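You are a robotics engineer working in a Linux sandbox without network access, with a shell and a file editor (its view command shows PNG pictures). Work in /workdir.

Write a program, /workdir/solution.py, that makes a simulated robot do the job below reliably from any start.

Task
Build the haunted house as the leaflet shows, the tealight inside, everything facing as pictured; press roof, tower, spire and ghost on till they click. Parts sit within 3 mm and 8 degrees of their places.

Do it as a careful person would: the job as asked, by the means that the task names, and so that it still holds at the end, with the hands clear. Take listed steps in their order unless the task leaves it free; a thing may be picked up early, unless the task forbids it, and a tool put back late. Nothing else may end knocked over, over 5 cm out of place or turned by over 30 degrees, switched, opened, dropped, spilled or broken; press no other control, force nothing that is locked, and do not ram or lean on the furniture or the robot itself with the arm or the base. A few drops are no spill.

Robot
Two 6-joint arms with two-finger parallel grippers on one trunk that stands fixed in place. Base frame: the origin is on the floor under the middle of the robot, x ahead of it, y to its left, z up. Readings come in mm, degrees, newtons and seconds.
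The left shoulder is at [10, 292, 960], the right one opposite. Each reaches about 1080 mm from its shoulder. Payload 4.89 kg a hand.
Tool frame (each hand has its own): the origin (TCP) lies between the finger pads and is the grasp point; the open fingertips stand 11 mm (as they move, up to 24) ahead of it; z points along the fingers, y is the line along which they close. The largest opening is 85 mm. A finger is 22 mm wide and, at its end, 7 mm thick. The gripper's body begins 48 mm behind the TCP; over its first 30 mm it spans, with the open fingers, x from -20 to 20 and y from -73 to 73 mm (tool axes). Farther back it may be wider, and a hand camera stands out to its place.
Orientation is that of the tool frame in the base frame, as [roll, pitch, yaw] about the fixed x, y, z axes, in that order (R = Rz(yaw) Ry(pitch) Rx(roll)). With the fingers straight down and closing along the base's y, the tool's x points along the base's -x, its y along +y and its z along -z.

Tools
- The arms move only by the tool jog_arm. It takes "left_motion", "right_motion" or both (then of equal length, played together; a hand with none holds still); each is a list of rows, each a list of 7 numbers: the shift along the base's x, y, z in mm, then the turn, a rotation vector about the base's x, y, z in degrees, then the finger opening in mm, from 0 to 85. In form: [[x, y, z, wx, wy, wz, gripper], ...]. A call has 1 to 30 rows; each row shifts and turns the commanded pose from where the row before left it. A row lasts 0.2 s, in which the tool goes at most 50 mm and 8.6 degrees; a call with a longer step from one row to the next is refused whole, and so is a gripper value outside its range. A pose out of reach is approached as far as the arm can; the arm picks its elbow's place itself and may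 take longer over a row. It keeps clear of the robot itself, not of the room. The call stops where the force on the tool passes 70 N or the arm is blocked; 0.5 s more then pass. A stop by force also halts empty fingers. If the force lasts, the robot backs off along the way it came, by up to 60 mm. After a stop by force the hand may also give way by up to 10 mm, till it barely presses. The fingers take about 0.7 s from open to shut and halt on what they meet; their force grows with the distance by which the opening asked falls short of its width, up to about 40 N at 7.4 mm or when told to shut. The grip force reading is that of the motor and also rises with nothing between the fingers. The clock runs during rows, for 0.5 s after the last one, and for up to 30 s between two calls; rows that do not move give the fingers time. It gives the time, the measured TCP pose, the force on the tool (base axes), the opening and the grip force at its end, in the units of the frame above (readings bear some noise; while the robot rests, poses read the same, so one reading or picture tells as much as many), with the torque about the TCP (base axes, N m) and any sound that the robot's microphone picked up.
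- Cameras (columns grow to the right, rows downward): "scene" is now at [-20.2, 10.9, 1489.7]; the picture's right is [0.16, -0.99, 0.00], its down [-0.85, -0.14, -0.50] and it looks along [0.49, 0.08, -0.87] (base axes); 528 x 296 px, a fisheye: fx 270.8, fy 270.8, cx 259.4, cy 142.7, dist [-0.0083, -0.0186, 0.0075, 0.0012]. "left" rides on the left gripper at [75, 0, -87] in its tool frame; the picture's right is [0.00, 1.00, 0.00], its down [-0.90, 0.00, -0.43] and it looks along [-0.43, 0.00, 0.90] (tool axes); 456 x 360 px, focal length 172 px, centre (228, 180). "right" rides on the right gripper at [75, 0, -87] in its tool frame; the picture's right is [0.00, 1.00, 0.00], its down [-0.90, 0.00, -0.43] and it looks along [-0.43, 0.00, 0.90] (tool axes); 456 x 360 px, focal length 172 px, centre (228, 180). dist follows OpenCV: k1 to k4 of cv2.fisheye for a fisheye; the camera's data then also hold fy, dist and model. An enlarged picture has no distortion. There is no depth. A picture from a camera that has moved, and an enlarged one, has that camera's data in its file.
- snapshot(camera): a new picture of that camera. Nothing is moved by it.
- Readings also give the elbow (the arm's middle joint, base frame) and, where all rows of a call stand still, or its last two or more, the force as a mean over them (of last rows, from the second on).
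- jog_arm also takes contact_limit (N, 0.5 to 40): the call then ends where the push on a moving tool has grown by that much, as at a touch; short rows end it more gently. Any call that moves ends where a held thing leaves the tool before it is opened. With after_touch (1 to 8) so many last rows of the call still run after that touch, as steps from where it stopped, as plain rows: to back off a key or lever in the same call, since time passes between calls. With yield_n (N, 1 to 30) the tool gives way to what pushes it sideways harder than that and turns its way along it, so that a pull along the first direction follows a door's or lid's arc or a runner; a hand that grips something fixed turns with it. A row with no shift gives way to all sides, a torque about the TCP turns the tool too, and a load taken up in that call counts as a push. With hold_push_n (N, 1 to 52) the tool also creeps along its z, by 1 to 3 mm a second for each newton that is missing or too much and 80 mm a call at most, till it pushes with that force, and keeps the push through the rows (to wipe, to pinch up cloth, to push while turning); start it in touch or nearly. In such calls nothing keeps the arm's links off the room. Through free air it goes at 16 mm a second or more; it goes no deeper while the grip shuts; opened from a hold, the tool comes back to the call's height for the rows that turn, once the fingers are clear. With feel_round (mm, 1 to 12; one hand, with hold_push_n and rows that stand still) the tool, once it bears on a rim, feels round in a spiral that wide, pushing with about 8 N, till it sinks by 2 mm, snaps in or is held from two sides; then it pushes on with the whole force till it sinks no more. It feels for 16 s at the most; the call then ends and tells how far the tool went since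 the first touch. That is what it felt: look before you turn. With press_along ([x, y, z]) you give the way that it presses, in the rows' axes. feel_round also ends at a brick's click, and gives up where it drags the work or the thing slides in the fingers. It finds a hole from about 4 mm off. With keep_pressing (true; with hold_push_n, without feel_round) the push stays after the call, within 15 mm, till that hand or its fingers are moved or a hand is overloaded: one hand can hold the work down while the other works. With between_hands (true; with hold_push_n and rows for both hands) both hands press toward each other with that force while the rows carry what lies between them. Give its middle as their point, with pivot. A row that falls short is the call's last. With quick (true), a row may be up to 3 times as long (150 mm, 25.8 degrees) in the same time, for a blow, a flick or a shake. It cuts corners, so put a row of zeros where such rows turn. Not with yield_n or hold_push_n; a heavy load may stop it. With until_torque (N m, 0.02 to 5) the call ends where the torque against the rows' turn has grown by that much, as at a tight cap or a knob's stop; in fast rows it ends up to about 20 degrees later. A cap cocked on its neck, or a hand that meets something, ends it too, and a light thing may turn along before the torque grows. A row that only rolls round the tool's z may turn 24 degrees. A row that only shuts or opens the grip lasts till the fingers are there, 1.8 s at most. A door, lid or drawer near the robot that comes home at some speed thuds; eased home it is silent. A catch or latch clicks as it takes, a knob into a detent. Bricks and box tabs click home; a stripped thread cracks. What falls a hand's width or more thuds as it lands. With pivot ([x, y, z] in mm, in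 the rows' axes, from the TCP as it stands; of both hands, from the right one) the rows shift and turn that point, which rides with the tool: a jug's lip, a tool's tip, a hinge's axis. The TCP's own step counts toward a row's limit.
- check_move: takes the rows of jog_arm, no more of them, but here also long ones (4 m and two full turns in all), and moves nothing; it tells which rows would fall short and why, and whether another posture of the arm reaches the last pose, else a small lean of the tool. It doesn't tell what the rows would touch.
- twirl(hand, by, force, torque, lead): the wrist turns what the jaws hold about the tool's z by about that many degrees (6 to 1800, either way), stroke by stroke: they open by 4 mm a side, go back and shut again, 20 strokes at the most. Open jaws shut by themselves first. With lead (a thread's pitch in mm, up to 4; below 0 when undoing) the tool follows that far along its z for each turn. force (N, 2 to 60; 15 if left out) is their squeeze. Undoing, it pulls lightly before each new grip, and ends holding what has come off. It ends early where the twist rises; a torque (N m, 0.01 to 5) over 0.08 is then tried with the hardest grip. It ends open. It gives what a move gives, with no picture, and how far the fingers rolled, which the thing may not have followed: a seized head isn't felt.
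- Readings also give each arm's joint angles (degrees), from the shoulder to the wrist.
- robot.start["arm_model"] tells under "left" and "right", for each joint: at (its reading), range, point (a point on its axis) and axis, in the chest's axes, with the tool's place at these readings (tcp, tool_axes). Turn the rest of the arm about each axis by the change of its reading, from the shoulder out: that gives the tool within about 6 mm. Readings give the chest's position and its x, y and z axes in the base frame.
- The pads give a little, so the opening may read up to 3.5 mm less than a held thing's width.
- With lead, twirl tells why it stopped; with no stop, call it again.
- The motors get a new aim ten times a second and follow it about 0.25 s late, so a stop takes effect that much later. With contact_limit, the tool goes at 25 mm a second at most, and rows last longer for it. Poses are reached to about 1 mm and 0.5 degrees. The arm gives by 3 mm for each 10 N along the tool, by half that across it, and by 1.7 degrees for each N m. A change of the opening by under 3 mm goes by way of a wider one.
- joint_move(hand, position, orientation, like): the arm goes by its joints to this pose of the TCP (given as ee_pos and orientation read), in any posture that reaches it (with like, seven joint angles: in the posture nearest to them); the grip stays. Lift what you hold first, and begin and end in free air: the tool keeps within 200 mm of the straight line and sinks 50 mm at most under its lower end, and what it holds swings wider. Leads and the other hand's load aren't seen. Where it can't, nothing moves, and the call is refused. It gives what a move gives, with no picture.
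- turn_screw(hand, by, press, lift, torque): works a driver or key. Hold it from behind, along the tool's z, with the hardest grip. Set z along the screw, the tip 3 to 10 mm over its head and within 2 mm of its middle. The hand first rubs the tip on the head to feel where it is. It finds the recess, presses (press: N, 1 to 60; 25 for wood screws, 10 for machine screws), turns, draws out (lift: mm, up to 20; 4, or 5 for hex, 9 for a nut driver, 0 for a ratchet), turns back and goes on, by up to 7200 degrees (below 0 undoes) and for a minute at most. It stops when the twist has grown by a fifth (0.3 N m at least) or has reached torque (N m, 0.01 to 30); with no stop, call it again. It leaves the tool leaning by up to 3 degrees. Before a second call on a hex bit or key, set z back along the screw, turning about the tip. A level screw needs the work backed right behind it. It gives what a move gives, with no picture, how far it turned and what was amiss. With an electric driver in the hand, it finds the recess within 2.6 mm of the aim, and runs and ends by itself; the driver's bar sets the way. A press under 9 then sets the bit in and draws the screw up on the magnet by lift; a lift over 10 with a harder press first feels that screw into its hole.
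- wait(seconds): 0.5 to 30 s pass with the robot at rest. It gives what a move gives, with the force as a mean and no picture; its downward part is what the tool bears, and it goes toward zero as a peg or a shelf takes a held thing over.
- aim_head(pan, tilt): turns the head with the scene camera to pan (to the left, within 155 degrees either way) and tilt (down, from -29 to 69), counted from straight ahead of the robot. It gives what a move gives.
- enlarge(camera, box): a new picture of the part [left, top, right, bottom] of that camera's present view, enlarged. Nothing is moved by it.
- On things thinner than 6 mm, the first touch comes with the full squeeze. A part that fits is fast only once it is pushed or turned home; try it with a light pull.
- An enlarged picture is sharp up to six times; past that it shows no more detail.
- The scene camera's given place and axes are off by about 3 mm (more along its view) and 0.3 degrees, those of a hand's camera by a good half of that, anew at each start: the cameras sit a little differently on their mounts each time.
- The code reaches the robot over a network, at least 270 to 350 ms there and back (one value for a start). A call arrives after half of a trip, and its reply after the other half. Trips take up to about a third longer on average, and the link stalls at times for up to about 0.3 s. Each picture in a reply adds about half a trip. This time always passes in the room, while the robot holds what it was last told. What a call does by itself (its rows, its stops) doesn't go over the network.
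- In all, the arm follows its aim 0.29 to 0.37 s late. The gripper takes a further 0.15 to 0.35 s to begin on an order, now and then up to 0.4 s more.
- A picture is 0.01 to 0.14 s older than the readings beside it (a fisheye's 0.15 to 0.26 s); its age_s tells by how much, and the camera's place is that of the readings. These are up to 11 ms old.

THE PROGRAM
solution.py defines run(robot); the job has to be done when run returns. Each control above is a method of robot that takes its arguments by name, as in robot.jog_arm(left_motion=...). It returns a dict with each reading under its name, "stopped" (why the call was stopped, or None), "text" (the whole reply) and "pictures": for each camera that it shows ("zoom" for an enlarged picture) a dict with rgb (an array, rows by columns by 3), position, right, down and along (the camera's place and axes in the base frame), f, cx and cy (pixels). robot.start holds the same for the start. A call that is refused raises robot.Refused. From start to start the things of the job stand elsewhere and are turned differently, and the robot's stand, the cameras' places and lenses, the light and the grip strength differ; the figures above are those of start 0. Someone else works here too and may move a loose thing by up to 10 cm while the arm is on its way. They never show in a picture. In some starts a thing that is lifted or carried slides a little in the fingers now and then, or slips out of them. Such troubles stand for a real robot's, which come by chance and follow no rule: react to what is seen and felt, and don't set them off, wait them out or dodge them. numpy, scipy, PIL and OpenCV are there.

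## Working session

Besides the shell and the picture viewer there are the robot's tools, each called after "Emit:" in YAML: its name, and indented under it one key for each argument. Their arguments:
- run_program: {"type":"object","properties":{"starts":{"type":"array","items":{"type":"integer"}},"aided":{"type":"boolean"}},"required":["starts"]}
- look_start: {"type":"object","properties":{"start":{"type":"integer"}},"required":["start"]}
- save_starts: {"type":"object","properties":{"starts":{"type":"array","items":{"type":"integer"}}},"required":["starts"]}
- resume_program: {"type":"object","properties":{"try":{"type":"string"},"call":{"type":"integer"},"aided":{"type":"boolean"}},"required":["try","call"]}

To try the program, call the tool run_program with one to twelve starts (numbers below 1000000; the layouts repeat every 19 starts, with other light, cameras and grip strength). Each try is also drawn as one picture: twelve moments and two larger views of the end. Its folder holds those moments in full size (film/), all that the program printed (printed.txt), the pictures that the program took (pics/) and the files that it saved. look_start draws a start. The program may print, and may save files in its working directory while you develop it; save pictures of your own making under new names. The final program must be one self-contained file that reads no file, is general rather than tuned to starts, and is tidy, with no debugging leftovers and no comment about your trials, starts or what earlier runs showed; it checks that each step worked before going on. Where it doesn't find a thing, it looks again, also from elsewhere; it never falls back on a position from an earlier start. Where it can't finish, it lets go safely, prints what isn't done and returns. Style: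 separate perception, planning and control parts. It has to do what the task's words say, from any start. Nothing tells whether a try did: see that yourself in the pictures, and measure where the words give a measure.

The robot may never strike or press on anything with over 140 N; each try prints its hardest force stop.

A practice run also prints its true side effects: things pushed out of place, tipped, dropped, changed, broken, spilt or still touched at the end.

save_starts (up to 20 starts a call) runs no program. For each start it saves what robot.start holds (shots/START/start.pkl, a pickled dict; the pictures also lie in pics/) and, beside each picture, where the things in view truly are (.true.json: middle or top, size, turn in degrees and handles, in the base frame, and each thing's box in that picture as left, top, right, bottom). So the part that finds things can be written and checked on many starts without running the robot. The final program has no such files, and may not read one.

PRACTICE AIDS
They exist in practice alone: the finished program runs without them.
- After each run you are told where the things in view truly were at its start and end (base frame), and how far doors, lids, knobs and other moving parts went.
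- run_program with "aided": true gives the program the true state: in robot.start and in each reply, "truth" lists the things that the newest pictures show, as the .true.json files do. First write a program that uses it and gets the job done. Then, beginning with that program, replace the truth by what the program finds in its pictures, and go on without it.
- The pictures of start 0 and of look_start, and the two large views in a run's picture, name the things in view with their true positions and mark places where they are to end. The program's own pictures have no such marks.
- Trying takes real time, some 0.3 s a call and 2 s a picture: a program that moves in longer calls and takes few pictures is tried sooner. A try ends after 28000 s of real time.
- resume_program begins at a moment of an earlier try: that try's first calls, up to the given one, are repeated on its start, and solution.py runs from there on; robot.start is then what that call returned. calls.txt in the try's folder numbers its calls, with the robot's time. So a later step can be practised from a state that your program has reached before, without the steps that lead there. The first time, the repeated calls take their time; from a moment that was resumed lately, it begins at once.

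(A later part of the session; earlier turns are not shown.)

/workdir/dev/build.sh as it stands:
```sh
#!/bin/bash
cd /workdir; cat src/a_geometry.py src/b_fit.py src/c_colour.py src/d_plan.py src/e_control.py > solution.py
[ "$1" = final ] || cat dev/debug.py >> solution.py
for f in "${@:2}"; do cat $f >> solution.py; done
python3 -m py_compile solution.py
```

```bash
cd /workdir && cat src/e_control.py
```

```text
# ======================================================================================
# Control
# ======================================================================================


SQUEEZE = 12                            # an opening this much under a part's width gives the full grip
ASIDE = tool_pose(450, 400, 1080)       # where the left hand waits, out of the right one's way


class Setback(Exception):
    """A step went otherwise than planned; the table has to be looked over before going on."""


class Arm:
    """Moves one tool to absolute poses, keeping track of the pose that the robot was told."""

    def __init__(self, robot, side):
        self.robot, self.side, self.reading = robot, side, robot.start
        self.reach = Reach(robot.start, side)
        self.aim, self.opening = self.pose, OPEN
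        self.clicked, self.knocks = False, 0

    @property
    def pose(self):
        pose = frame(*self.reading[self.side + "_ee_pos"])
        pose[:3, :3] = Rotation.from_euler("xyz", self.reading[self.side + "_orientation"], degrees=True).as_matrix()
        return pose

    @property
    def width(self):
        return float(self.reading[self.side + "_gripper_width"])

    def jog(self, steps, **options):
        """Plays the steps with the present opening; tells whether they ended at a touch that was asked for."""
        rows = [[*map(float, step), float(self.opening)] for step in steps]
        self.reading = self.robot.jog_arm(**{self.side + "_motion": rows}, **options)
        text, stopped = self.reading["text"], self.reading["stopped"]
        self.clicked |= bool(re.search("heard:.*(snap|click)", text))
        if stopped and "left the tool" not in stopped:
            if "as much as was asked" in stopped or "feel_round" in options:
                return True
            self.knocks += 1
        if stopped or "out of reach" in text:
            self.aim = self.pose
            raise Setback(stopped or "a pose was out of reach")
        return False

    def move(self, goal, speed=40.0, via=(), **options):
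        """Goes to the goal, gently at both ends, with at most speed mm in a row."""
        waypoints = [self.aim, *via, goal]
        marks = np.cumsum([0] + [self.reach.length(a, b, speed, 7.0) for a, b in zip(waypoints, waypoints[1:])])
        count = max(1, int(np.ceil(1.3 * marks[-1])) + (marks[-1] > 0.5))
        middles = np.arange(count) + 0.5
        way = np.cumsum(np.minimum(1, np.minimum(middles, count - middles) / max(1, 0.22 * count)))
        columns = [np.interp(way / way[-1] * marks[-1], marks, column)
                   for column in zip(*map(self.reach.split, waypoints))]
        poses = [self.aim] + [tool_pose(*values) for values in zip(*columns)] + [goal]
        steps = [np.r_[b[:3, 3] - a[:3, 3], untwist(b @ inv(a))[3:]] for a, b in zip(poses, poses[1:])]
        self.aim = goal
        return any(self.jog(steps[i:i + 30], **options) for i in range(0, len(steps), 30))

    def glide(self, goal, speed, via=()):
        """A move that ends in free air, where any error that the relative steps have added up to can be taken out."""
        self.move(goal, speed, via)
        if self.reach.length(self.aim, self.pose, 3.5, 1.5) > 1:
            self.aim, = self.reach.between(self.aim, self.pose, [0.5])

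    def feel(self, rise, force, speed=4.0):
        """Goes straight up or down till the push has grown by force; tells whether it has."""
        touched = self.move(raised(self.aim, rise), speed, contact_limit=force)
        if touched:
            self.aim = raised(self.aim, self.pose[2, 3] - self.aim[2, 3])
        return touched

    def lower(self, goal):
        """Goes over the goal and straight down to it; tells whether something has stopped it on the way."""
        self.move(raised(goal, self.aim[2, 3] - goal[2, 3]))
        return self.feel(goal[2, 3] - self.aim[2, 3], 5, 5)

    def feel_round(self, force):
        """Searches in a small spiral for the hole that the held part bears on the rim of."""
        self.jog(np.zeros((4, 6)), hold_push_n=force, feel_round=4, press_along=[0, 0, -1])
        self.aim = self.pose

    def grip(self, opening):
        self.opening = opening
        self.jog(np.zeros((1, 6)))

    def align(self, goal, point, within=0.35):
        """Nudges the tool till a point that rides with it is over its goal, in spite of the joints' friction."""
        local = apply(inv(goal), point)
        for gain in (0.4, 0.6, 0.6, 0.6, 0.6, 0.6):
            miss, turned = point - apply(self.pose, local), untwist(goal @ inv(self.pose))[3:]
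            if norm(miss[:2]) < within and abs(miss[2]) < 1.0 and norm(turned) < 0.6:
                break
            aim = turn(*gain * turned) @ self.aim
            aim[:3, 3] = self.aim[:3, 3] + gain * (goal[:3, 3] - self.pose[:3, 3])
            self.move(aim)


class Worker:
    """Moves the right hand about the table and finds the things on it with the hand's camera."""

    def __init__(self, robot):
        self.robot, self.arm = robot, Arm(robot, "right")
        self.scene = Scene(Bench(self.arm.reach.shoulder[:2] + (630, 10)))
        self.planner = Planner(self.arm.reach, self.scene)
        self.correction = np.eye(4)     # from the camera's given pose to its true one
        self.shifts = itertools.cycle([(0, 0), (25, 40), (-25, -30), (25, -30), (-25, 40)])
        self.held = None

    def travel(self, goal, descend=True):
        """Goes up, across and, unless told not to, down to the goal."""
        arm = self.arm
        if self.held is None and arm.opening != OPEN:
            arm.grip(OPEN)
        route = self.planner.route(arm.aim, goal, arm.width if self.held else OPEN, self.held)
        if route is None:
            raise Setback("there is no clear way")
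        for *via, waypoint in (route[:1], route[1:], [goal])[:3 if descend else 2]:
            if via or arm.reach.length(arm.aim, waypoint, 0.5, 0.2) > 1:
                arm.glide(waypoint, 25 if self.held else 40, via)

    def picture(self, box, occluders=()):
        reply = self.robot.enlarge(camera="right", box=[int(round(value)) for value in box])
        fingers = Thing("fingers", self.arm.pose, finger_shape(self.arm.width))
        return View(reply["pictures"]["zoom"], self.correction, [*occluders, fingers])

    def look(self, points, occluders, margin):
        """An enlarged view of the points and of margin mm around them."""
        camera = self.robot.start["pictures"]["right"]
        size = np.array(camera["rgb"].shape[1::-1])
        local = apply(inv(self.arm.pose @ CAMERA_MOUNT), points)
        pixels = [camera["cx"], camera["cy"]] + camera["f"] * local[:, :2] / np.maximum(local[:, 2:], 20)
        span = np.ptp(pixels, axis=0) + 2 * margin * camera["f"] / max(local[:, 2].mean(), 20)
        half = np.clip((span / size).max(), 1 / 6, 1) * size / 2
        middle = np.clip((pixels.min(0) + pixels.max(0)) / 2, half, size - half)
        return self.picture(np.r_[middle - half, middle + half], occluders)

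    def wide_view(self):
        return self.picture([0, 0, *self.robot.start["pictures"]["right"]["rgb"].shape[1::-1]])

    def look_at(self, thing, margin=12):
        return self.look(thing.vertices, self.scene.things(thing), margin)

    def views_of(self, point, size, distance, slant, count, target=None):
        """Views of what lies within size of the point, each from another side."""
        rays = []
        for _ in range(count):
            tool = self.planner.viewpoint(self.arm.aim, point, distance, slant, rays, target=target)
            if tool is not None:
                self.travel(tool)
                view = self.look(point[None], self.scene.things(target), size)
                rays.append(unit(point - view.eye))
                yield view

    def overview(self, offsets, heading=0, zoom=2):
        """Views from above, of points at these offsets from the mat's middle."""
        bench, views = self.scene.bench, []
        width, height = self.robot.start["pictures"]["right"]["rgb"].shape[1::-1]
        for offset in offsets:
            point = np.r_[bench.middle + offset, bench.height]
            tool = self.planner.viewpoint(self.arm.aim, point, 430, 0, gaze=0, headings=[heading])
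            if tool is not None:
                self.travel(tool)
                views.append(self.picture([width / 2 * (1 - 1 / zoom), 0, width / 2 * (1 + 1 / zoom), height / zoom]))
        return views

    def survey(self, round_number):
        """Views of the whole work area, each time from other places, so that the arm's shadow falls elsewhere too."""
        shift = np.array(next(self.shifts))
        if round_number % 2 == 0:
            return self.overview(shift + [(-100, 130), (-100, -120), (115, -120), (115, 130)])
        return self.overview(shift + [(-40, 240), (40, 20), (-40, -180), (150, -100), (150, 150)], -90)

    def evidences(self, views, without=None, detail=1.2):
        return [Evidence(view, self.scene.bench, self.scene.things(without), detail) for view in views]

    def explore(self):
        """Finds the mat, the base, the rack and the loose parts, and calibrates the camera."""
        scene, bench = self.scene, self.scene.bench
        offsets = (0, 60), (-170, 160), (150, 160), (0, 340)
        if not any(bench.find_mat(self.overview([offset], zoom=1)) for offset in offsets):
            raise Setback("the mat is not in sight")
        for round_number in range(3):
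            views = self.survey(round_number)
            scene.base, scene.rack, scene.loose, bench.clutter = None, None, [], []
            bench.find_mat(views)
            bench.find_leaflet(views)
            match, base = find_standing(self.evidences(views), Thing("base", np.eye(4)), bench.height)
            scene.base = base if match > 0.35 else None
            if scene.base and (rack := find_rack(self.evidences(views), bench.height)):
                break
        else:
            raise Setback("the base or the rack is not in sight")
        scene.rack, *scene.loose = rack
        scene.lost = [Thing(name, np.eye(4)) for name in ("roof", "spire", "tower", "tealight", "ghost")]
        bench.find_clutter(views, scene.things())
        for thing in list(scene.lost):
            match, found = find_standing(self.evidences(views), thing, bench.height)
            if match > 0.4 and scene.allows(found):
                scene.settle(thing, found.pose)
        bench.find_clutter(views, scene.things())
        self.calibrate()
        self.seek_lost(views)

    def calibrate(self):
        """Measures the base, the table's height and how the camera sits on its mount."""
        scene = self.scene
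        views = list(self.views_of(apply(scene.base.pose, [0, 0, 25]), 105, 250, 22, 5, scene.base))
        if len(views) < 3:
            raise Setback("the base cannot be seen from enough sides")
        pose, _ = measure_resting(views[0], scene.base)
        pose, share = fit(views, scene.base.shape, pose, (3, 3, 3, 0, 0, 3), camera_spread=(3, 3, 3, 0.3, 0.3, 0.3),
                          reaches=(3, 3, 2, 2, 1.5, 1, 1, 0.7, 0.5))
        if share < 0.7 or min(fit([view], scene.base.shape, pose, (0,) * 6, reaches=[1])[1] for view in views) < 0.55:
            raise Setback("the views of the base disagree")
        self.correction = inv(views[0].given) @ views[0].pose
        for thing in scene.things():
            thing.pose = raised(thing.pose, pose[2, 3] - scene.bench.height)
        scene.base.pose, scene.bench.height = pose, pose[2, 3]

    def review(self):
        """Looks the table over again and finds what has moved."""
        scene = self.scene
        for round_number in range(3):
            views = self.survey(round_number)
            self.find_house(views)
            for thing in list(scene.loose):
                if not scene.in_rack(thing) and max(e.match(thing) for e in self.evidences(views, thing)) < 0.1:
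                    scene.lose(thing)
            self.seek_lost(views)
            if not scene.lost:
                return

    def find_house(self, views):
        """Follows the base, with what is built on it, if it has been moved."""
        scene = self.scene
        house = merged("base", scene.house(), scene.base.pose)
        evidences = [Evidence(view, scene.bench, [scene.rack]) for view in views]
        match, found = find_standing(evidences, house, scene.bench.height)
        if match > max(evidence.match(house) for evidence in evidences) + 0.15:
            scene.place_house(found.pose)

    def seek_lost(self, views):
        """Takes a close look wherever the views show the colour of a lost part, first near its last place."""
        scene = self.scene
        for thing in list(scene.lost):
            evidences, visited = self.evidences(views), []
            spots = [(strength / (1 + norm(point - thing.middle) / 250), point) for evidence in evidences
                     for strength, point in evidence.spots(thing, scene.bench.height + 15)]
            for _, point in sorted(spots, key=lambda spot: -spot[0]):
                if thing in scene.lost and len(visited) < 3 and all(norm(point - other) > 45 for other in visited):
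                    visited.append(point)
                    self.examine(thing, point)

    def examine(self, thing, point):
        """Looks for the part near the point from three sides, and notes how it stands or lies."""
        views = list(self.views_of(point, thing.radius + 45, 260, 24, 3))
        if (pose := locate(views, thing, point, self.scene)) is not None:
            self.scene.settle(thing, pose)

    def measure(self, thing, view, off):
        """Corrects the pose of a resting part; one that isn't there is lost."""
        pose, share = measure_resting(view, thing, off)
        if share < 0.45:
            self.scene.lose(thing)
            raise Setback(f"the {thing.name} is not where it was")
        thing.pose = pose

    def find_face(self, ghost):
        """Looks at the ghost from one side after another; tells whether its face has shown."""
        votes = np.zeros(7)
        for view in self.views_of(ghost.middle, 35, 170, 38, 6, ghost):
            before = ghost.pose
            self.measure(ghost, view, 8)
            lobes = round(yaw_of(inv(before) @ ghost.pose) / (360 / 7))
            votes = np.roll(votes, -lobes) + face_votes(self.evidences([view], ghost, 5.0)[0], ghost)
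            if votes.max() > max(12, 2 * np.sort(votes)[-2]):
                ghost.pose = ghost.pose @ frame(yaw=votes.argmax() * 360 / 7)
                return True
        return False


class Builder(Worker):
    """Picks the parts up and fits them, checking each step."""

    def __init__(self, robot):
        super().__init__(robot)
        self.grasp = None       # the grasp last made or tried
        self.sighting = None    # the held part's pose in the camera's frame
        self.last = None        # the part last worked on
        self.explored = False
        self.setbacks = []

    def approach(self, thing, seat):
        """Plans from a close view of the part, and brings the open hand over it."""
        if plan := self.planner.plan(thing, seat):
            self.travel(self.planner.hover(thing, plan.grasp))
        for view in [self.look_at(thing, 20)] if plan else self.views_of(thing.middle, thing.radius + 15, 200, 20, 1):
            self.measure(thing, view, 8)
        plan = self.planner.plan(thing, seat)
        if plan is None:
            self.make_room(thing)
            self.scene.lose(thing)
            raise Setback(f"the {thing.name} cannot be gripped where it lies")
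        self.travel(self.planner.hover(thing, plan.grasp))
        return plan

    def make_room(self, thing):
        if other := self.planner.hindrance(thing):
            plan = self.approach(other, None)
            self.take_hold(other, plan.grasp)
            self.set_down(plan.goal)

    def take_hold(self, thing, grasp):
        """Goes down round the part, looks once more, and shuts the fingers."""
        arm, self.grasp = self.arm, grasp
        arm.opening, arm.clicked = grasp.opening, False
        blocked, expected = arm.lower(raised(grasp.tool, 2)), thing.middle
        if not blocked and (view := self.look_at(thing)).can_see(thing):
            self.measure(thing, view, 3)
        if blocked or norm(thing.middle - expected) > 2.5:
            self.scene.lose(thing)
            raise Setback(f"the {thing.name} is not between the fingers")
        flat = np.ptp(thing.vertices[:, 2]) < 10        # then the fingertips have to brush its support
        tool = raised(frame(*(thing.middle - expected)) @ grasp.tool, -1.5 * flat)
        tips = apply(tool, [0, 0, fingertip(grasp.width)])
        arm.move(tool)
        arm.align(tool, tips, 0.8)
        arm.grip(max(0, grasp.width - SQUEEZE))
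        arm.jog(np.zeros((2, 6)))
        if not self.gripping():
            self.scene.lose(thing)
            raise Setback(f"the fingers missed the {thing.name}")
        view = self.look_at(thing)
        off_centre = apply(inv(arm.pose), tips)[1] * arm.pose[:3, 1]
        thing.pose = measure_gripped(view, thing, frame(*-off_centre) @ thing.pose)
        self.held, self.sighting = thing, inv(view.pose) @ thing.pose

    def gripping(self):
        return max(0.6 * self.grasp.width, self.arm.opening + 1.5) < self.arm.width < self.grasp.width + 5

    def held_pose(self):
        return self.arm.pose @ CAMERA_MOUNT @ self.correction @ self.sighting

    def measure_hold(self):
        """Looks how the part sits in the fingers now; gives its pose in the tool's frame."""
        arm, thing = self.arm, self.held
        if not self.gripping():
            raise Setback(f"the {thing.name} has slipped out")
        thing.pose = self.held_pose()
        view = self.look_at(thing, 14)
        thing.pose = view.pose @ self.sighting
        thing.pose, _ = measure_held(view, thing, arm.pose @ frame(z=fingertip(arm.width) - 6))
        self.sighting = inv(view.pose) @ thing.pose
        return inv(arm.pose) @ thing.pose

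    def measure_base(self):
        """Corrects the base's pose; tells whether it was where it had been."""
        base = self.scene.base
        for off in (4, 8):
            pose, share = measure_resting(self.look_at(base, 8), base, off)
            if share > 0.55:
                self.scene.place_house(pose)
                return off == 4
            self.find_house([self.wide_view()])
        raise Setback("the base is not where it was")

    def carry(self, goal, height):
        """Takes the held part to a place at least that high over a goal."""
        arm = self.arm
        arm.move(raised(arm.aim, 6), 4)
        self.held.pose = self.held_pose()
        self.travel(raised(goal, height) @ inv(self.held.pose) @ arm.pose, descend=False)
        self.held.pose = self.held_pose()

    def release(self):
        """Opens the fingers and draws the hand up out of the way."""
        arm = self.arm
        arm.grip(self.grasp.opening)
        arm.jog(np.zeros((1, 6)))
        self.held = None
        self.withdraw()

    def withdraw(self):
        arm = self.arm
        for rise in range(70, 200, 20):
            if self.planner.clearance(raised(arm.pose, rise), OPEN, self.scene.obstacles()) > 6:
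                break
        else:
            rise = 70
        arm.glide(raised(arm.aim, rise), 12)
        arm.grip(OPEN)

    def check_room(self, tool):
        if self.planner.clearance(tool, self.grasp.opening, self.scene.obstacles(self.held), strain=1.04) < 0.2:
            raise Setback(f"the hand has no room to place the {self.held.name} as it holds it")

    def set_down(self, goal):
        """Puts the held part on the mat."""
        arm, thing = self.arm, self.held
        self.carry(goal, 20)
        tool = raised(goal, 6) @ inv(self.measure_hold())
        self.check_room(tool)
        if not arm.lower(tool):
            arm.feel(-14, 3, 1.5)
        thing.pose = goal
        self.release()
        if tilt_of(goal) > 5:
            self.scene.lose(thing)
            self.examine(thing, thing.middle)

    def line_up(self, seat, short):
        """Brings the held part just over its seat, going by fresh views of both."""
        arm, scene, thing = self.arm, self.scene, self.held
        entry, spare = thing.kind.entry, 4
        for _ in range(7):
            beside, above, turned = thing.offset(scene.base.pose @ seat)
            if beside > 8 or turned > 8 or above < entry + 6:
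                self.carry(scene.base.pose @ seat, entry + spare + 14)
            hold = self.measure_hold()
            if not self.measure_base():
                continue
            goal = scene.base.pose @ seat
            tool = goal @ inv(hold)
            self.check_room(raised(tool, short))
            close = thing.offset(goal)[1] < entry + spare + 31
            if arm.lower(raised(tool, entry + spare + (0 if close else 14))):
                spare += 10         # the part hangs lower in the fingers than it seemed to
                arm.glide(raised(arm.aim, 20), 6)
            elif close:
                return arm.align(raised(tool, entry + spare), apply(goal, [0, 0, entry + spare]))
            thing.pose = self.held_pose()
        raise Setback(f"the {thing.name} cannot be brought over its seat")

    def press_home(self, goal, short=0.0, search=False):
        """Pushes the held part down into its seat, or to that far short of it; tells whether it is in."""
        arm, thing = self.arm, self.held

        def gap():
            thing.pose = self.held_pose()
            return thing.offset(goal)[1] - short

        arm.feel(-gap() - (0 if short else 5), 5, 3)
        if search and not arm.clicked and gap() > 0 and not thing.has_entered(goal):
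            arm.feel_round(10)
        for force in (14, 28) if thing.kind.clicks else (8,):
            if not arm.clicked and (gap() > 1 or thing.kind.clicks) and thing.has_entered(goal):
                arm.feel(-max(gap(), 0) - (0 if short else 12), force, 1.5)
        if arm.clicked and gap() > 1:       # the hand gives way after a touch, and may have raised the house
            arm.move(raised(arm.aim, -gap()), 2)
        if thing.kind.clicks and not arm.clicked:
            self.measure_hold()
        return arm.clicked or gap() < 1.5 or not thing.kind.clicks and thing.has_entered(goal)

    def draw_back(self, rise):
        """Lifts the held part off its seat. If it jams there and the house comes along, both are set down again."""
        arm, base, thing = self.arm, self.scene.base, self.held
        arm.glide(raised(arm.aim, rise), 6)
        thing.pose = self.held_pose()
        if measure_resting(self.look_at(base, 8), base)[1] < 0.45 and arm.feel(-rise - 3, 4):
            self.release()
            self.scene.lose(thing)
            raise Setback(f"the {thing.name} jams in its seat")

    def insert(self, seat, short):
        """Takes the held part to its seat and presses it home, or to that far short of it."""
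        scene, thing = self.scene, self.held
        for attempt in range(5):
            self.line_up(seat, short)
            goal = scene.base.pose @ seat
            if self.press_home(goal, short, search=attempt > 0 or thing.kind.clicks):
                return
            self.draw_back(thing.kind.entry + 18 - thing.offset(goal)[1])
        raise Setback(f"the {thing.name} does not go into its seat")

    def check_seats(self, parts):
        """Looks whether the parts sit in their seats, if need be from other sides; one that doesn't is lost."""
        self.measure_base()
        overall = self.look(np.concatenate([part.vertices for part in parts]), [], 12)
        for part in parts:
            overall.occluders[:-1] = self.scene.things(part)
            others = self.views_of(part.middle, part.radius + 10, 200, 30, 2, part)
            if not any(is_there(view, part) for view in itertools.chain([overall], others)):
                self.scene.lose(part)
                raise Setback(f"the {part.name} is not in its seat")

    def check_wall(self, wall):
        """A wall that the hand has not guided all the way down has to show its face between the posts."""
        views = self.views_of(wall.middle, wall.radius + 10, 200, 35, 4, wall)
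        if not any(is_there(view, wall) and colour_agreement(view, wall, self.scene.bench) > 0.55 for view in views):
            self.scene.lose(wall)
            raise Setback(f"the {wall.name} is not in its seat")

    def fit_part(self):
        """One attempt at the leaflet's next step; tells whether its part is fitted."""
        scene = self.scene
        step = scene.open_steps()[0]
        name, seat = LEAFLET[step]
        goal = scene.base.pose @ seat
        parts = [part for part in scene.loose if part.name == name]
        if not parts:
            raise Setback(f"no {name} is in sight")
        thing = min(parts, key=lambda part: (not part.has_entered(goal), part is not self.last, -part.middle[0]))
        self.last, entered, guided = thing, thing.has_entered(goal), False
        if thing.kind.clicks or not thing.sits(goal):
            facing_known = name != "ghost" or entered or tilt_of(thing.pose) < 5 and self.find_face(thing)
            plan = self.approach(thing, seat if facing_known else None)
            self.take_hold(thing, plan.grasp)
            if entered:
                self.press_home(goal)
            elif plan.final:
                short = round(plan.goal[2, 3] - goal[2, 3])
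                self.insert(inv(scene.base.pose) @ raised(plan.goal, -short), short)
            else:
                self.set_down(plan.goal)
                return False
            guided = thing.sits(scene.base.pose @ seat)
            self.release()
        scene.seat(thing, step)
        self.check_seats([thing] if thing.kind.clicks else list(scene.seated.values()))
        if "wall" in name and not guided:
            self.check_wall(thing)
        return True

    def let_go(self):
        """Frees the hand safely: a part still in it goes onto the mat, unless it has clicked into the house."""
        arm, thing = self.arm, self.held
        if thing and self.gripping() and not arm.clicked:
            hold = self.measure_hold()
            plan = self.planner.to_mat(thing, self.grasp._replace(tool=thing.pose @ inv(hold)), lambda goal: True)
            if plan and self.planner.route(arm.aim, raised(plan.goal, 20) @ inv(hold), arm.width, thing):
                return self.set_down(plan.goal)
            arm.feel(self.scene.bench.height - thing.vertices[:, 2].min(), 4)
        if thing:
            self.scene.lose(thing)
        if arm.opening != OPEN:
            self.release()

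    def persist(self, action, attempts):
        """Repeats the action till it tells of success, putting things in order after each setback.

        It gives up if the arm keeps knocking into things, or if the same setback keeps coming back.
        """
        troubled, first = False, len(self.setbacks)
        for _ in range(attempts):
            try:
                if troubled:
                    self.let_go()
                    if self.explored:
                        self.review()
                troubled = False
                if action():
                    return True
            except (Setback, self.robot.Refused, cv2.error, np.linalg.LinAlgError, QhullError) as setback:
                troubled = True
                self.setbacks.append(str(setback))
                if self.arm.knocks > 2 or self.setbacks[first:].count(str(setback)) > 5:
                    break
        return False

    def build(self):
        """Follows the leaflet; gives the names of the parts that are not fitted."""
        self.persist(lambda: Arm(self.robot, "left").move(ASIDE), 1)
        self.explored = self.persist(lambda: self.explore() or True, 3)
        for _ in range(2 * len(LEAFLET) if self.explored else 0):
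            if not self.scene.open_steps() or not self.persist(self.fit_part, 14):
                break
        self.persist(self.stand_clear, 2)
        return [LEAFLET[step][0] for step in self.scene.open_steps()]

    def stand_clear(self):
        self.let_go()
        self.travel(tool_pose(520, self.scene.bench.middle[1] + 40, self.scene.bench.height + 340))
        return True


def run(robot):
    builder = Builder(robot)
    if missing := builder.build():
        print(f"Not fitted: {', '.join(missing)}. Last setbacks: {'; '.join(builder.setbacks[-2:])}.")
    else:
        print("The haunted house is built.")
```

```bash
cd /workdir && export OMP_NUM_THREADS=1 OPENBLAS_NUM_THREADS=1 && dev/build.sh final && awk 'length>120' solution.py | wc -l && wc -l solution.py && python3 -m pyflakes solution.py 2>/dev/null; cat src/b_fit.py; cat dev/sb.sh; cat dev/debug.py | head -80
```

```text
0
1955 solution.py


# ======================================================================================
# Perception
# ======================================================================================


class View:
    """A picture with its camera, and what may stand in the way in it."""

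    def __init__(self, picture, correction=np.eye(4), occluders=()):
        self.rgb = np.ascontiguousarray(picture["rgb"][..., :3])
        self.image = cv2.GaussianBlur(self.rgb.astype(np.float32), (0, 0), 0.9)
        self.focal = picture["f"]
        self.centre = np.array([picture["cx"], picture["cy"]]) - 0.5
        self.given = np.eye(4)
        axes = np.array([picture["right"], picture["down"], picture["along"]], float).T
        self.given[:3, :3] = Rotation.from_matrix(axes).as_matrix()
        self.given[:3, 3] = picture["position"]
        self.pose = self.given @ correction
        self.occluders = list(occluders)

    @property
    def eye(self):
        return self.pose[:3, 3]

    def local(self, points):
        return (points - self.eye) @ self.pose[:3, :3]

    def pixels(self, points):
        local = self.local(points)
        return self.centre + self.focal * local[..., :2] / np.maximum(local[..., 2:], 1e-3)

    def shows(self, pixels, border=3):
        size = np.array(self.rgb.shape[1::-1])
        return np.all((pixels > border) & (pixels < size - 1 - border), axis=-1)

    def scale(self, point):
        """Pixels to a millimetre at that point."""
        return self.focal / max(self.local(point)[2], 30.0)

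    def rays(self, pixels):
        return unit(np.insert((np.asarray(pixels) - self.centre) / self.focal, 2, 1, axis=-1) @ self.pose[:3, :3].T)

    def at_height(self, pixels, z):
        rays = self.rays(pixels)
        return self.eye + rays * ((z - self.eye[2]) / np.minimum(rays[..., 2:], -1e-3))

    def unhidden(self, points):
        free = np.ones(len(points), bool)
        for other in self.occluders:
            back = inv(other.pose)
            margin = 0.8 if other.name == "fingers" else -0.3
            free &= ~other.shape.hides(apply(back, self.eye), apply(back, points), margin)
        return free

    def edge_points(self, shape, pose):
        """The shape's visible edge points, and the edges' normals in the picture."""
        eye = apply(inv(pose), self.eye)
        points, tangents = shape.outline(eye)
        keep = ~shape.hides(eye, points, -0.15)
        points, tangents = apply(pose, points[keep]), tangents[keep] @ pose[:3, :3].T
        keep = self.shows(self.pixels(points)) & self.unhidden(points)
        points, tangents = points[keep], tangents[keep]
        along = unit(self.pixels(points + 0.01 * tangents) - self.pixels(points))
        return points, np.c_[-along[:, 1], along[:, 0]]

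    def can_see(self, thing):
        return len(self.edge_points(thing.shape, thing.pose)[0]) > 25

    def nearest_edges(self, pixels, normals, reach):
        """For each pixel, how far along its normal the picture has an edge, and how clear it is."""
        steps = np.arange(-int(1.5 * reach) - 3, int(1.5 * reach) + 4)
        along = np.c_[normals[:, 1], -normals[:, 0]]
        strip = 0
        for side in (-2, 0, 2):
            at = (pixels[:, None] + steps[:, None] * normals[:, None] + side * along[:, None]).astype(np.float32)
            strip = strip + cv2.remap(self.image, at[..., 0], at[..., 1], cv2.INTER_LINEAR,
                                      borderMode=cv2.BORDER_REPLICATE) / 3
        slope = norm(strip[:, 2:] - strip[:, :-2], axis=2)
        contrast = (slope / (strip[:, 1:-1].mean(2) + 25))[:, 1:-1]
        peaks = (slope[:, 1:-1] >= slope[:, 2:]) & (slope[:, 1:-1] > slope[:, :-2])
        clarity = peaks * contrast ** 2 / (contrast ** 2 + 0.07 ** 2)
        steps = steps[2:-2]
        rows, best = np.arange(len(pixels)), np.argmax(clarity * np.exp(-0.5 * (steps / reach) ** 2), axis=1)
        a, b, c = (slope[rows, best + k] for k in range(3))
        fraction = np.clip(0.5 * (a - c) / np.minimum(a - 2 * b + c, -1e-6), -0.5, 0.5)
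        return steps[best] + fraction, clarity[rows, best]

    def edge_scores(self, points, normals, blur):
        """How clear an edge across the normals the picture has at points (poses x points x 3)."""
        image = cv2.GaussianBlur(self.image, (0, 0), blur)
        gain = (blur + 0.5) / (image.mean(2, keepdims=True) + 25)
        gx, gy = (cv2.Sobel(image, cv2.CV_32F, *axis, ksize=1) * gain for axis in ((1, 0), (0, 1)))
        tensor = np.dstack([(gx * gx).sum(2), (gx * gy).sum(2), (gy * gy).sum(2)]).astype(np.float32)
        batches = np.array_split(self.pixels(points).astype(np.float32), 1 + len(points) // 30000)
        samples = np.concatenate([cv2.remap(tensor, at[..., 0], at[..., 1], cv2.INTER_LINEAR) for at in batches])
        xx, xy, yy = np.moveaxis(samples, 2, 0)
        across = xx * normals[:, 0] ** 2 + 2 * xy * normals[:, 0] * normals[:, 1] + yy * normals[:, 1] ** 2
        contrast = np.sqrt(np.maximum(2 * across - xx - yy, 0))
        return (contrast / (contrast + 0.15)).mean(1)


def sweep(view, shape, pose, pivot, ranges, step):
    """The pose that best meets the picture's edges on a grid of twists about the pivot frame."""
    points, normals = view.edge_points(shape, pose)
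    if len(points) < 10:
        return pose
    thin = slice(None, None, max(1, len(points) // 120))
    points, normals = apply(inv(pivot), points[thin]), normals[thin]
    turn_step = np.degrees(step / np.percentile(norm(points, axis=1), 80))
    counts = np.ceil(np.array(ranges) / np.repeat([step, turn_step], 3)).astype(int)
    grid = np.array(list(itertools.product(*(np.linspace(-r, r, 2 * n + 1) for r, n in zip(ranges, counts)))))
    turns = Rotation.from_rotvec(grid[:, 3:], degrees=True).as_matrix()
    moved = apply(pivot, points @ turns.transpose(0, 2, 1) + grid[:, None, :3])
    scores = view.edge_scores(moved, normals, max(1.0, 0.5 * step * view.scale(pivot[:3, 3])))
    nearness = 1 - 0.03 * ((grid / np.maximum(ranges, 1e-6)) ** 2).sum(1)
    return pivot @ twist(grid[np.argmax(scores * nearness)]) @ inv(pivot) @ pose


def edge_equations(view, shape, pose, pivot, reach):
    """Edge misfits in pixels, their weights, and their derivatives by the part's and the camera's twist."""
    points, normals = view.edge_points(shape, pose)
    if len(points) == 0:
        return np.zeros(0), np.zeros(0), np.zeros((0, 12))
    misfit, weight = view.nearest_edges(view.pixels(points), normals, reach)
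    local = view.local(points)
    push = view.focal / local[:, 2:] * np.c_[normals, -(normals * local[:, :2]).sum(1) / local[:, 2]]
    pivot_push = push @ view.pose[:3, :3].T @ pivot[:3, :3]
    return misfit, weight, np.c_[pivot_push, np.radians(np.cross(apply(inv(pivot), points), pivot_push)),
                                 -push, -np.radians(np.cross(local, push))]


def fit(views, shape, pose, spread, pivot=None, camera_spread=(0,) * 6, reaches=(1.6, 1.0, 0.7, 0.5, 0.4)):
    """Fits a pose to the views' edges, and with camera_spread also corrects the views' camera.

    spread tells how far the pose may be off, as a twist about the pivot frame (its own by default).
    Returns the pose and the share of its visible edges that the pictures bear out.
    """
    pivot = pose if pivot is None else pivot
    stiffness = 1 / np.maximum(np.r_[spread, camera_spread], 1e-4) ** 2
    total, share = np.zeros(12), 0.0
    for reach in reaches:
        pixels = max(2.0, reach * np.mean([view.scale(pose[:3, 3]) for view in views]))
        misfit, clarity, slopes = map(np.concatenate, zip(*(edge_equations(view, shape, pose, pivot, pixels)
                                                            for view in views)))
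        if len(misfit) < 10:
            return pose, 0.0
        change = np.zeros(12)
        for width in pixels * np.array([1, 0.7, 0.5, 0.5]):
            weight = 0.1 * clarity / (1 + ((misfit - slopes @ change) / width) ** 2) ** 2
            change = np.linalg.solve((slopes.T * weight) @ slopes + np.diag(stiffness),
                                     (slopes.T * weight) @ misfit - stiffness * total)
        total += change
        move = pivot @ twist(change[:6]) @ inv(pivot)
        pose, pivot = move @ pose, move @ pivot
        for view in views if any(camera_spread) else ():
            view.pose = view.pose @ twist(change[6:])
        share = np.mean((np.abs(misfit - slopes @ change) < 0.7 * pixels) & (clarity > 0.25))
    return pose, share
#!/bin/bash
for d in /workdir/runs/$1_*; do echo "--- ${d##*_} feel_round $(grep -c feel_round $d/log.txt) unclicked $(awk '/===== roof/{f=1} f' $d/log.txt | grep -c 'release clicked True' | awk '{print 4-$1}')"; grep -E "SETBACK|  locate" $d/log.txt | sed 's/; the commanded.*//; s/, \[.ov.*//' | cut -c1-160; done


# ---- development only ----
import time as _time, traceback as _tb
_LOG = open("log.txt", "w")
def say(*a):
    print(*[np.round(x, 2).tolist() if isinstance(x, (np.ndarray, float, np.floating)) else x for x in a], file=_LOG, flush=True)
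_S = {"n": 0, "t": 0, "truth": []}
def _pose(p):
    return f"[{p[0,3]:.1f} {p[1,3]:.1f} {p[2,3]:.1f} yaw {yaw_of(p):.1f} tilt {tilt_of(p):.1f}]"
def _truth(name, near=None):
    ts = [t for t in _S["truth"] if name.split()[0] in t["name"] and (name != "tower" or "spire" not in t["name"])]
    if near is not None and ts: ts = [min(ts, key=lambda t: norm(np.array(t["centre"]) - near))]
    return [(t["centre"], t["yaw"], t["tilt"]) for t in ts]
def _draw(view, shape, pose, name):
    im = (255 * (view.rgb / 255.) ** 0.7).astype(np.uint8)
    for u in view.pixels(view.edge_points(shape, pose)[0]):
        cv2.circle(im, tuple(int(round(x)) for x in u * 8), 6, (255, 0, 0), -1, cv2.LINE_AA, 3)
    _S["n"] += 1
    cv2.imwrite(f"ov{_S['n']:03d}_{name.replace(' ', '_')}.jpg", im[..., ::-1])
    return f"ov{_S['n']:03d}"
def _wrap(owner, name, after=None, before=None):
    get = owner.get if isinstance(owner, dict) else lambda n: getattr(owner, n)
    f = get(name)
    def g(*a, **k):
        if before: before(*a, **k)
        t = _time.process_time()
        r = f(*a, **k)
        _S["dt"] = _time.process_time() - t
        if after: after(r, *a, **k)
        return r
    owner.__setitem__(name, g) if isinstance(owner, dict) else setattr(owner, name, g)
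_jog = Arm.jog
def _j(self, steps, **o):
    try:
        return _jog(self, steps, **o)
    finally:
        r = self.reading; _S["t"] = r["t"]; _S["truth"] = r.get("truth", [])
        extra = [l[:150] for l in r["text"].split("\n") if not l.startswith(("left_", "right_", "t:", "stops so far", "chest", "head", "right joints", "left joints")) and "as much as was asked" not in l]
        if extra or o or r["stopped"]:
            say("    jog", r["t"], o, _pose(self.pose @ DOWN), r[self.side + "_wrist_force"], self.width, "TOUCH" if r["stopped"] else "", extra)
Arm.jog = _j
_G = globals()
_wrap(Worker, "picture", lambda r, s, *a, **k: None)
_wrap(_G, "measure_resting", lambda r, v, t, *a: say("  rest", t.name, _pose(r[0]), "share", r[1], "moved", apply(r[0], t.centre) - t.middle, wrap(yaw_of(r[0]) - yaw_of(t.pose)), _draw(v, t.shape, r[0], t.name), _truth(t.name, t.middle)))
_wrap(_G, "measure_held", lambda r, v, t, p: say("  held", t.name, "share", r[1], "slid", untwist(inv(p) @ r[0] @ inv(t.pose) @ p), _draw(v, t.shape, r[0], "held_" + t.name), apply(r[0], t.centre), _truth(t.name, t.middle)))
_wrap(_G, "find_standing", lambda r, e, t, f: say("  standing", t.name, r[0], _pose(r[1].pose), f"{_S['dt']:.1f}s"))
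_wrap(_G, "locate", lambda r, v, t, p, s: say("  locate", t.name, f"{_S['dt']:.1f}s", r is not None and (_pose(r), apply(r, t.centre).round(1).tolist(), [_draw(x, t.shape, r, "lying") for x in v]), _truth(t.name, p)))
_wrap(_G, "face_votes", lambda r, e, g: say("  face", r))
def _fit(r, views, shape, pose, spread, *a, **k):
    who = _tb.extract_stack()[-3].name
    if who in ("calibrate", "measure_gripped", "is_there"):
        say("  fit", who, _pose(r[0]), "share", r[1], "change", untwist(inv(pose) @ r[0]), _draw(views[0], shape, r[0], who))
_wrap(_G, "fit", _fit)
def _plan(kind):
    def f(r, s, t, *a, **k):
        if _tb.extract_stack()[-4].name != "<lambda>": say("  plan", kind, t.name, f"{_S['dt']:.1f}s", r and ("tool", s.reach.split(r.grasp.tool).round(), r.grasp.width, r.grasp.opening, "to", s.reach.split(r.goal @ inv(t.pose) @ r.grasp.tool).round(), "tilt", round(tilt_of(r.goal)), "z", round(r.goal[2, 3])))
    return f
_wrap(Planner, "to_seat", _plan("seat")); _wrap(Planner, "to_mat", _plan("mat"))
_wrap(Planner, "route", lambda r, s, a, b, o, h=None: (r is None or _S["dt"] > 3 or h) and say("  route", f"{_S['dt']:.1f}s", r and [p[:3, 3].round().tolist() for p in r]))
_wrap(Worker, "calibrate", lambda r, s: say("calibrated", untwist(s.correction), "mat", s.scene.bench.middle, s.scene.bench.height, "leaflet", _pose(s.scene.bench.leaflet), "clutter", len(s.scene.bench.clutter)))
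_wrap(Builder, "fit_part", None, lambda s: say("=====", LEAFLET[s.scene.open_steps()[0]][0], _S["t"]))
_wrap(Bench, "find_mat", lambda r, s, v: say("  mat", s.middle, r, len(v), s.cast))
_wrap(Worker, "review", None, lambda s: say("== review", _S["t"], [t.name for t in s.scene.lost]))
_wrap(Worker, "examine", lambda r, s, t, p: say("  examined", t.name, p, t in s.scene.loose and _pose(t.pose)))
_wrap(Builder, "release", None, lambda s: say("  release clicked", s.arm.clicked, s.held and _truth(s.held.name, s.held.middle)))
_glide = Arm.glide
def _gl(self, goal, *a):
    _glide(self, goal, *a)
    if self.aim is not goal: say("    resync", self.reading["t"], self.aim[:3, 3] - goal[:3, 3], untwist(self.aim @ inv(goal))[3:])
Arm.glide = _gl
_align = Arm.align
def _al(self, goal, point, *a):
    _align(self, goal, point, *a)
    say("    aligned", point - apply(self.pose, apply(inv(goal), point)), untwist(goal @ inv(self.pose))[3:])
Arm.align = _al
_si = Setback.__init__
def _sb(self, *a):
    _si(self, *a); say("!!! SETBACK", _S["t"], *a)
Setback.__init__ = _sb
```

```bash
cd /workdir && dev/build.sh dev
```

```text
(no output)
```

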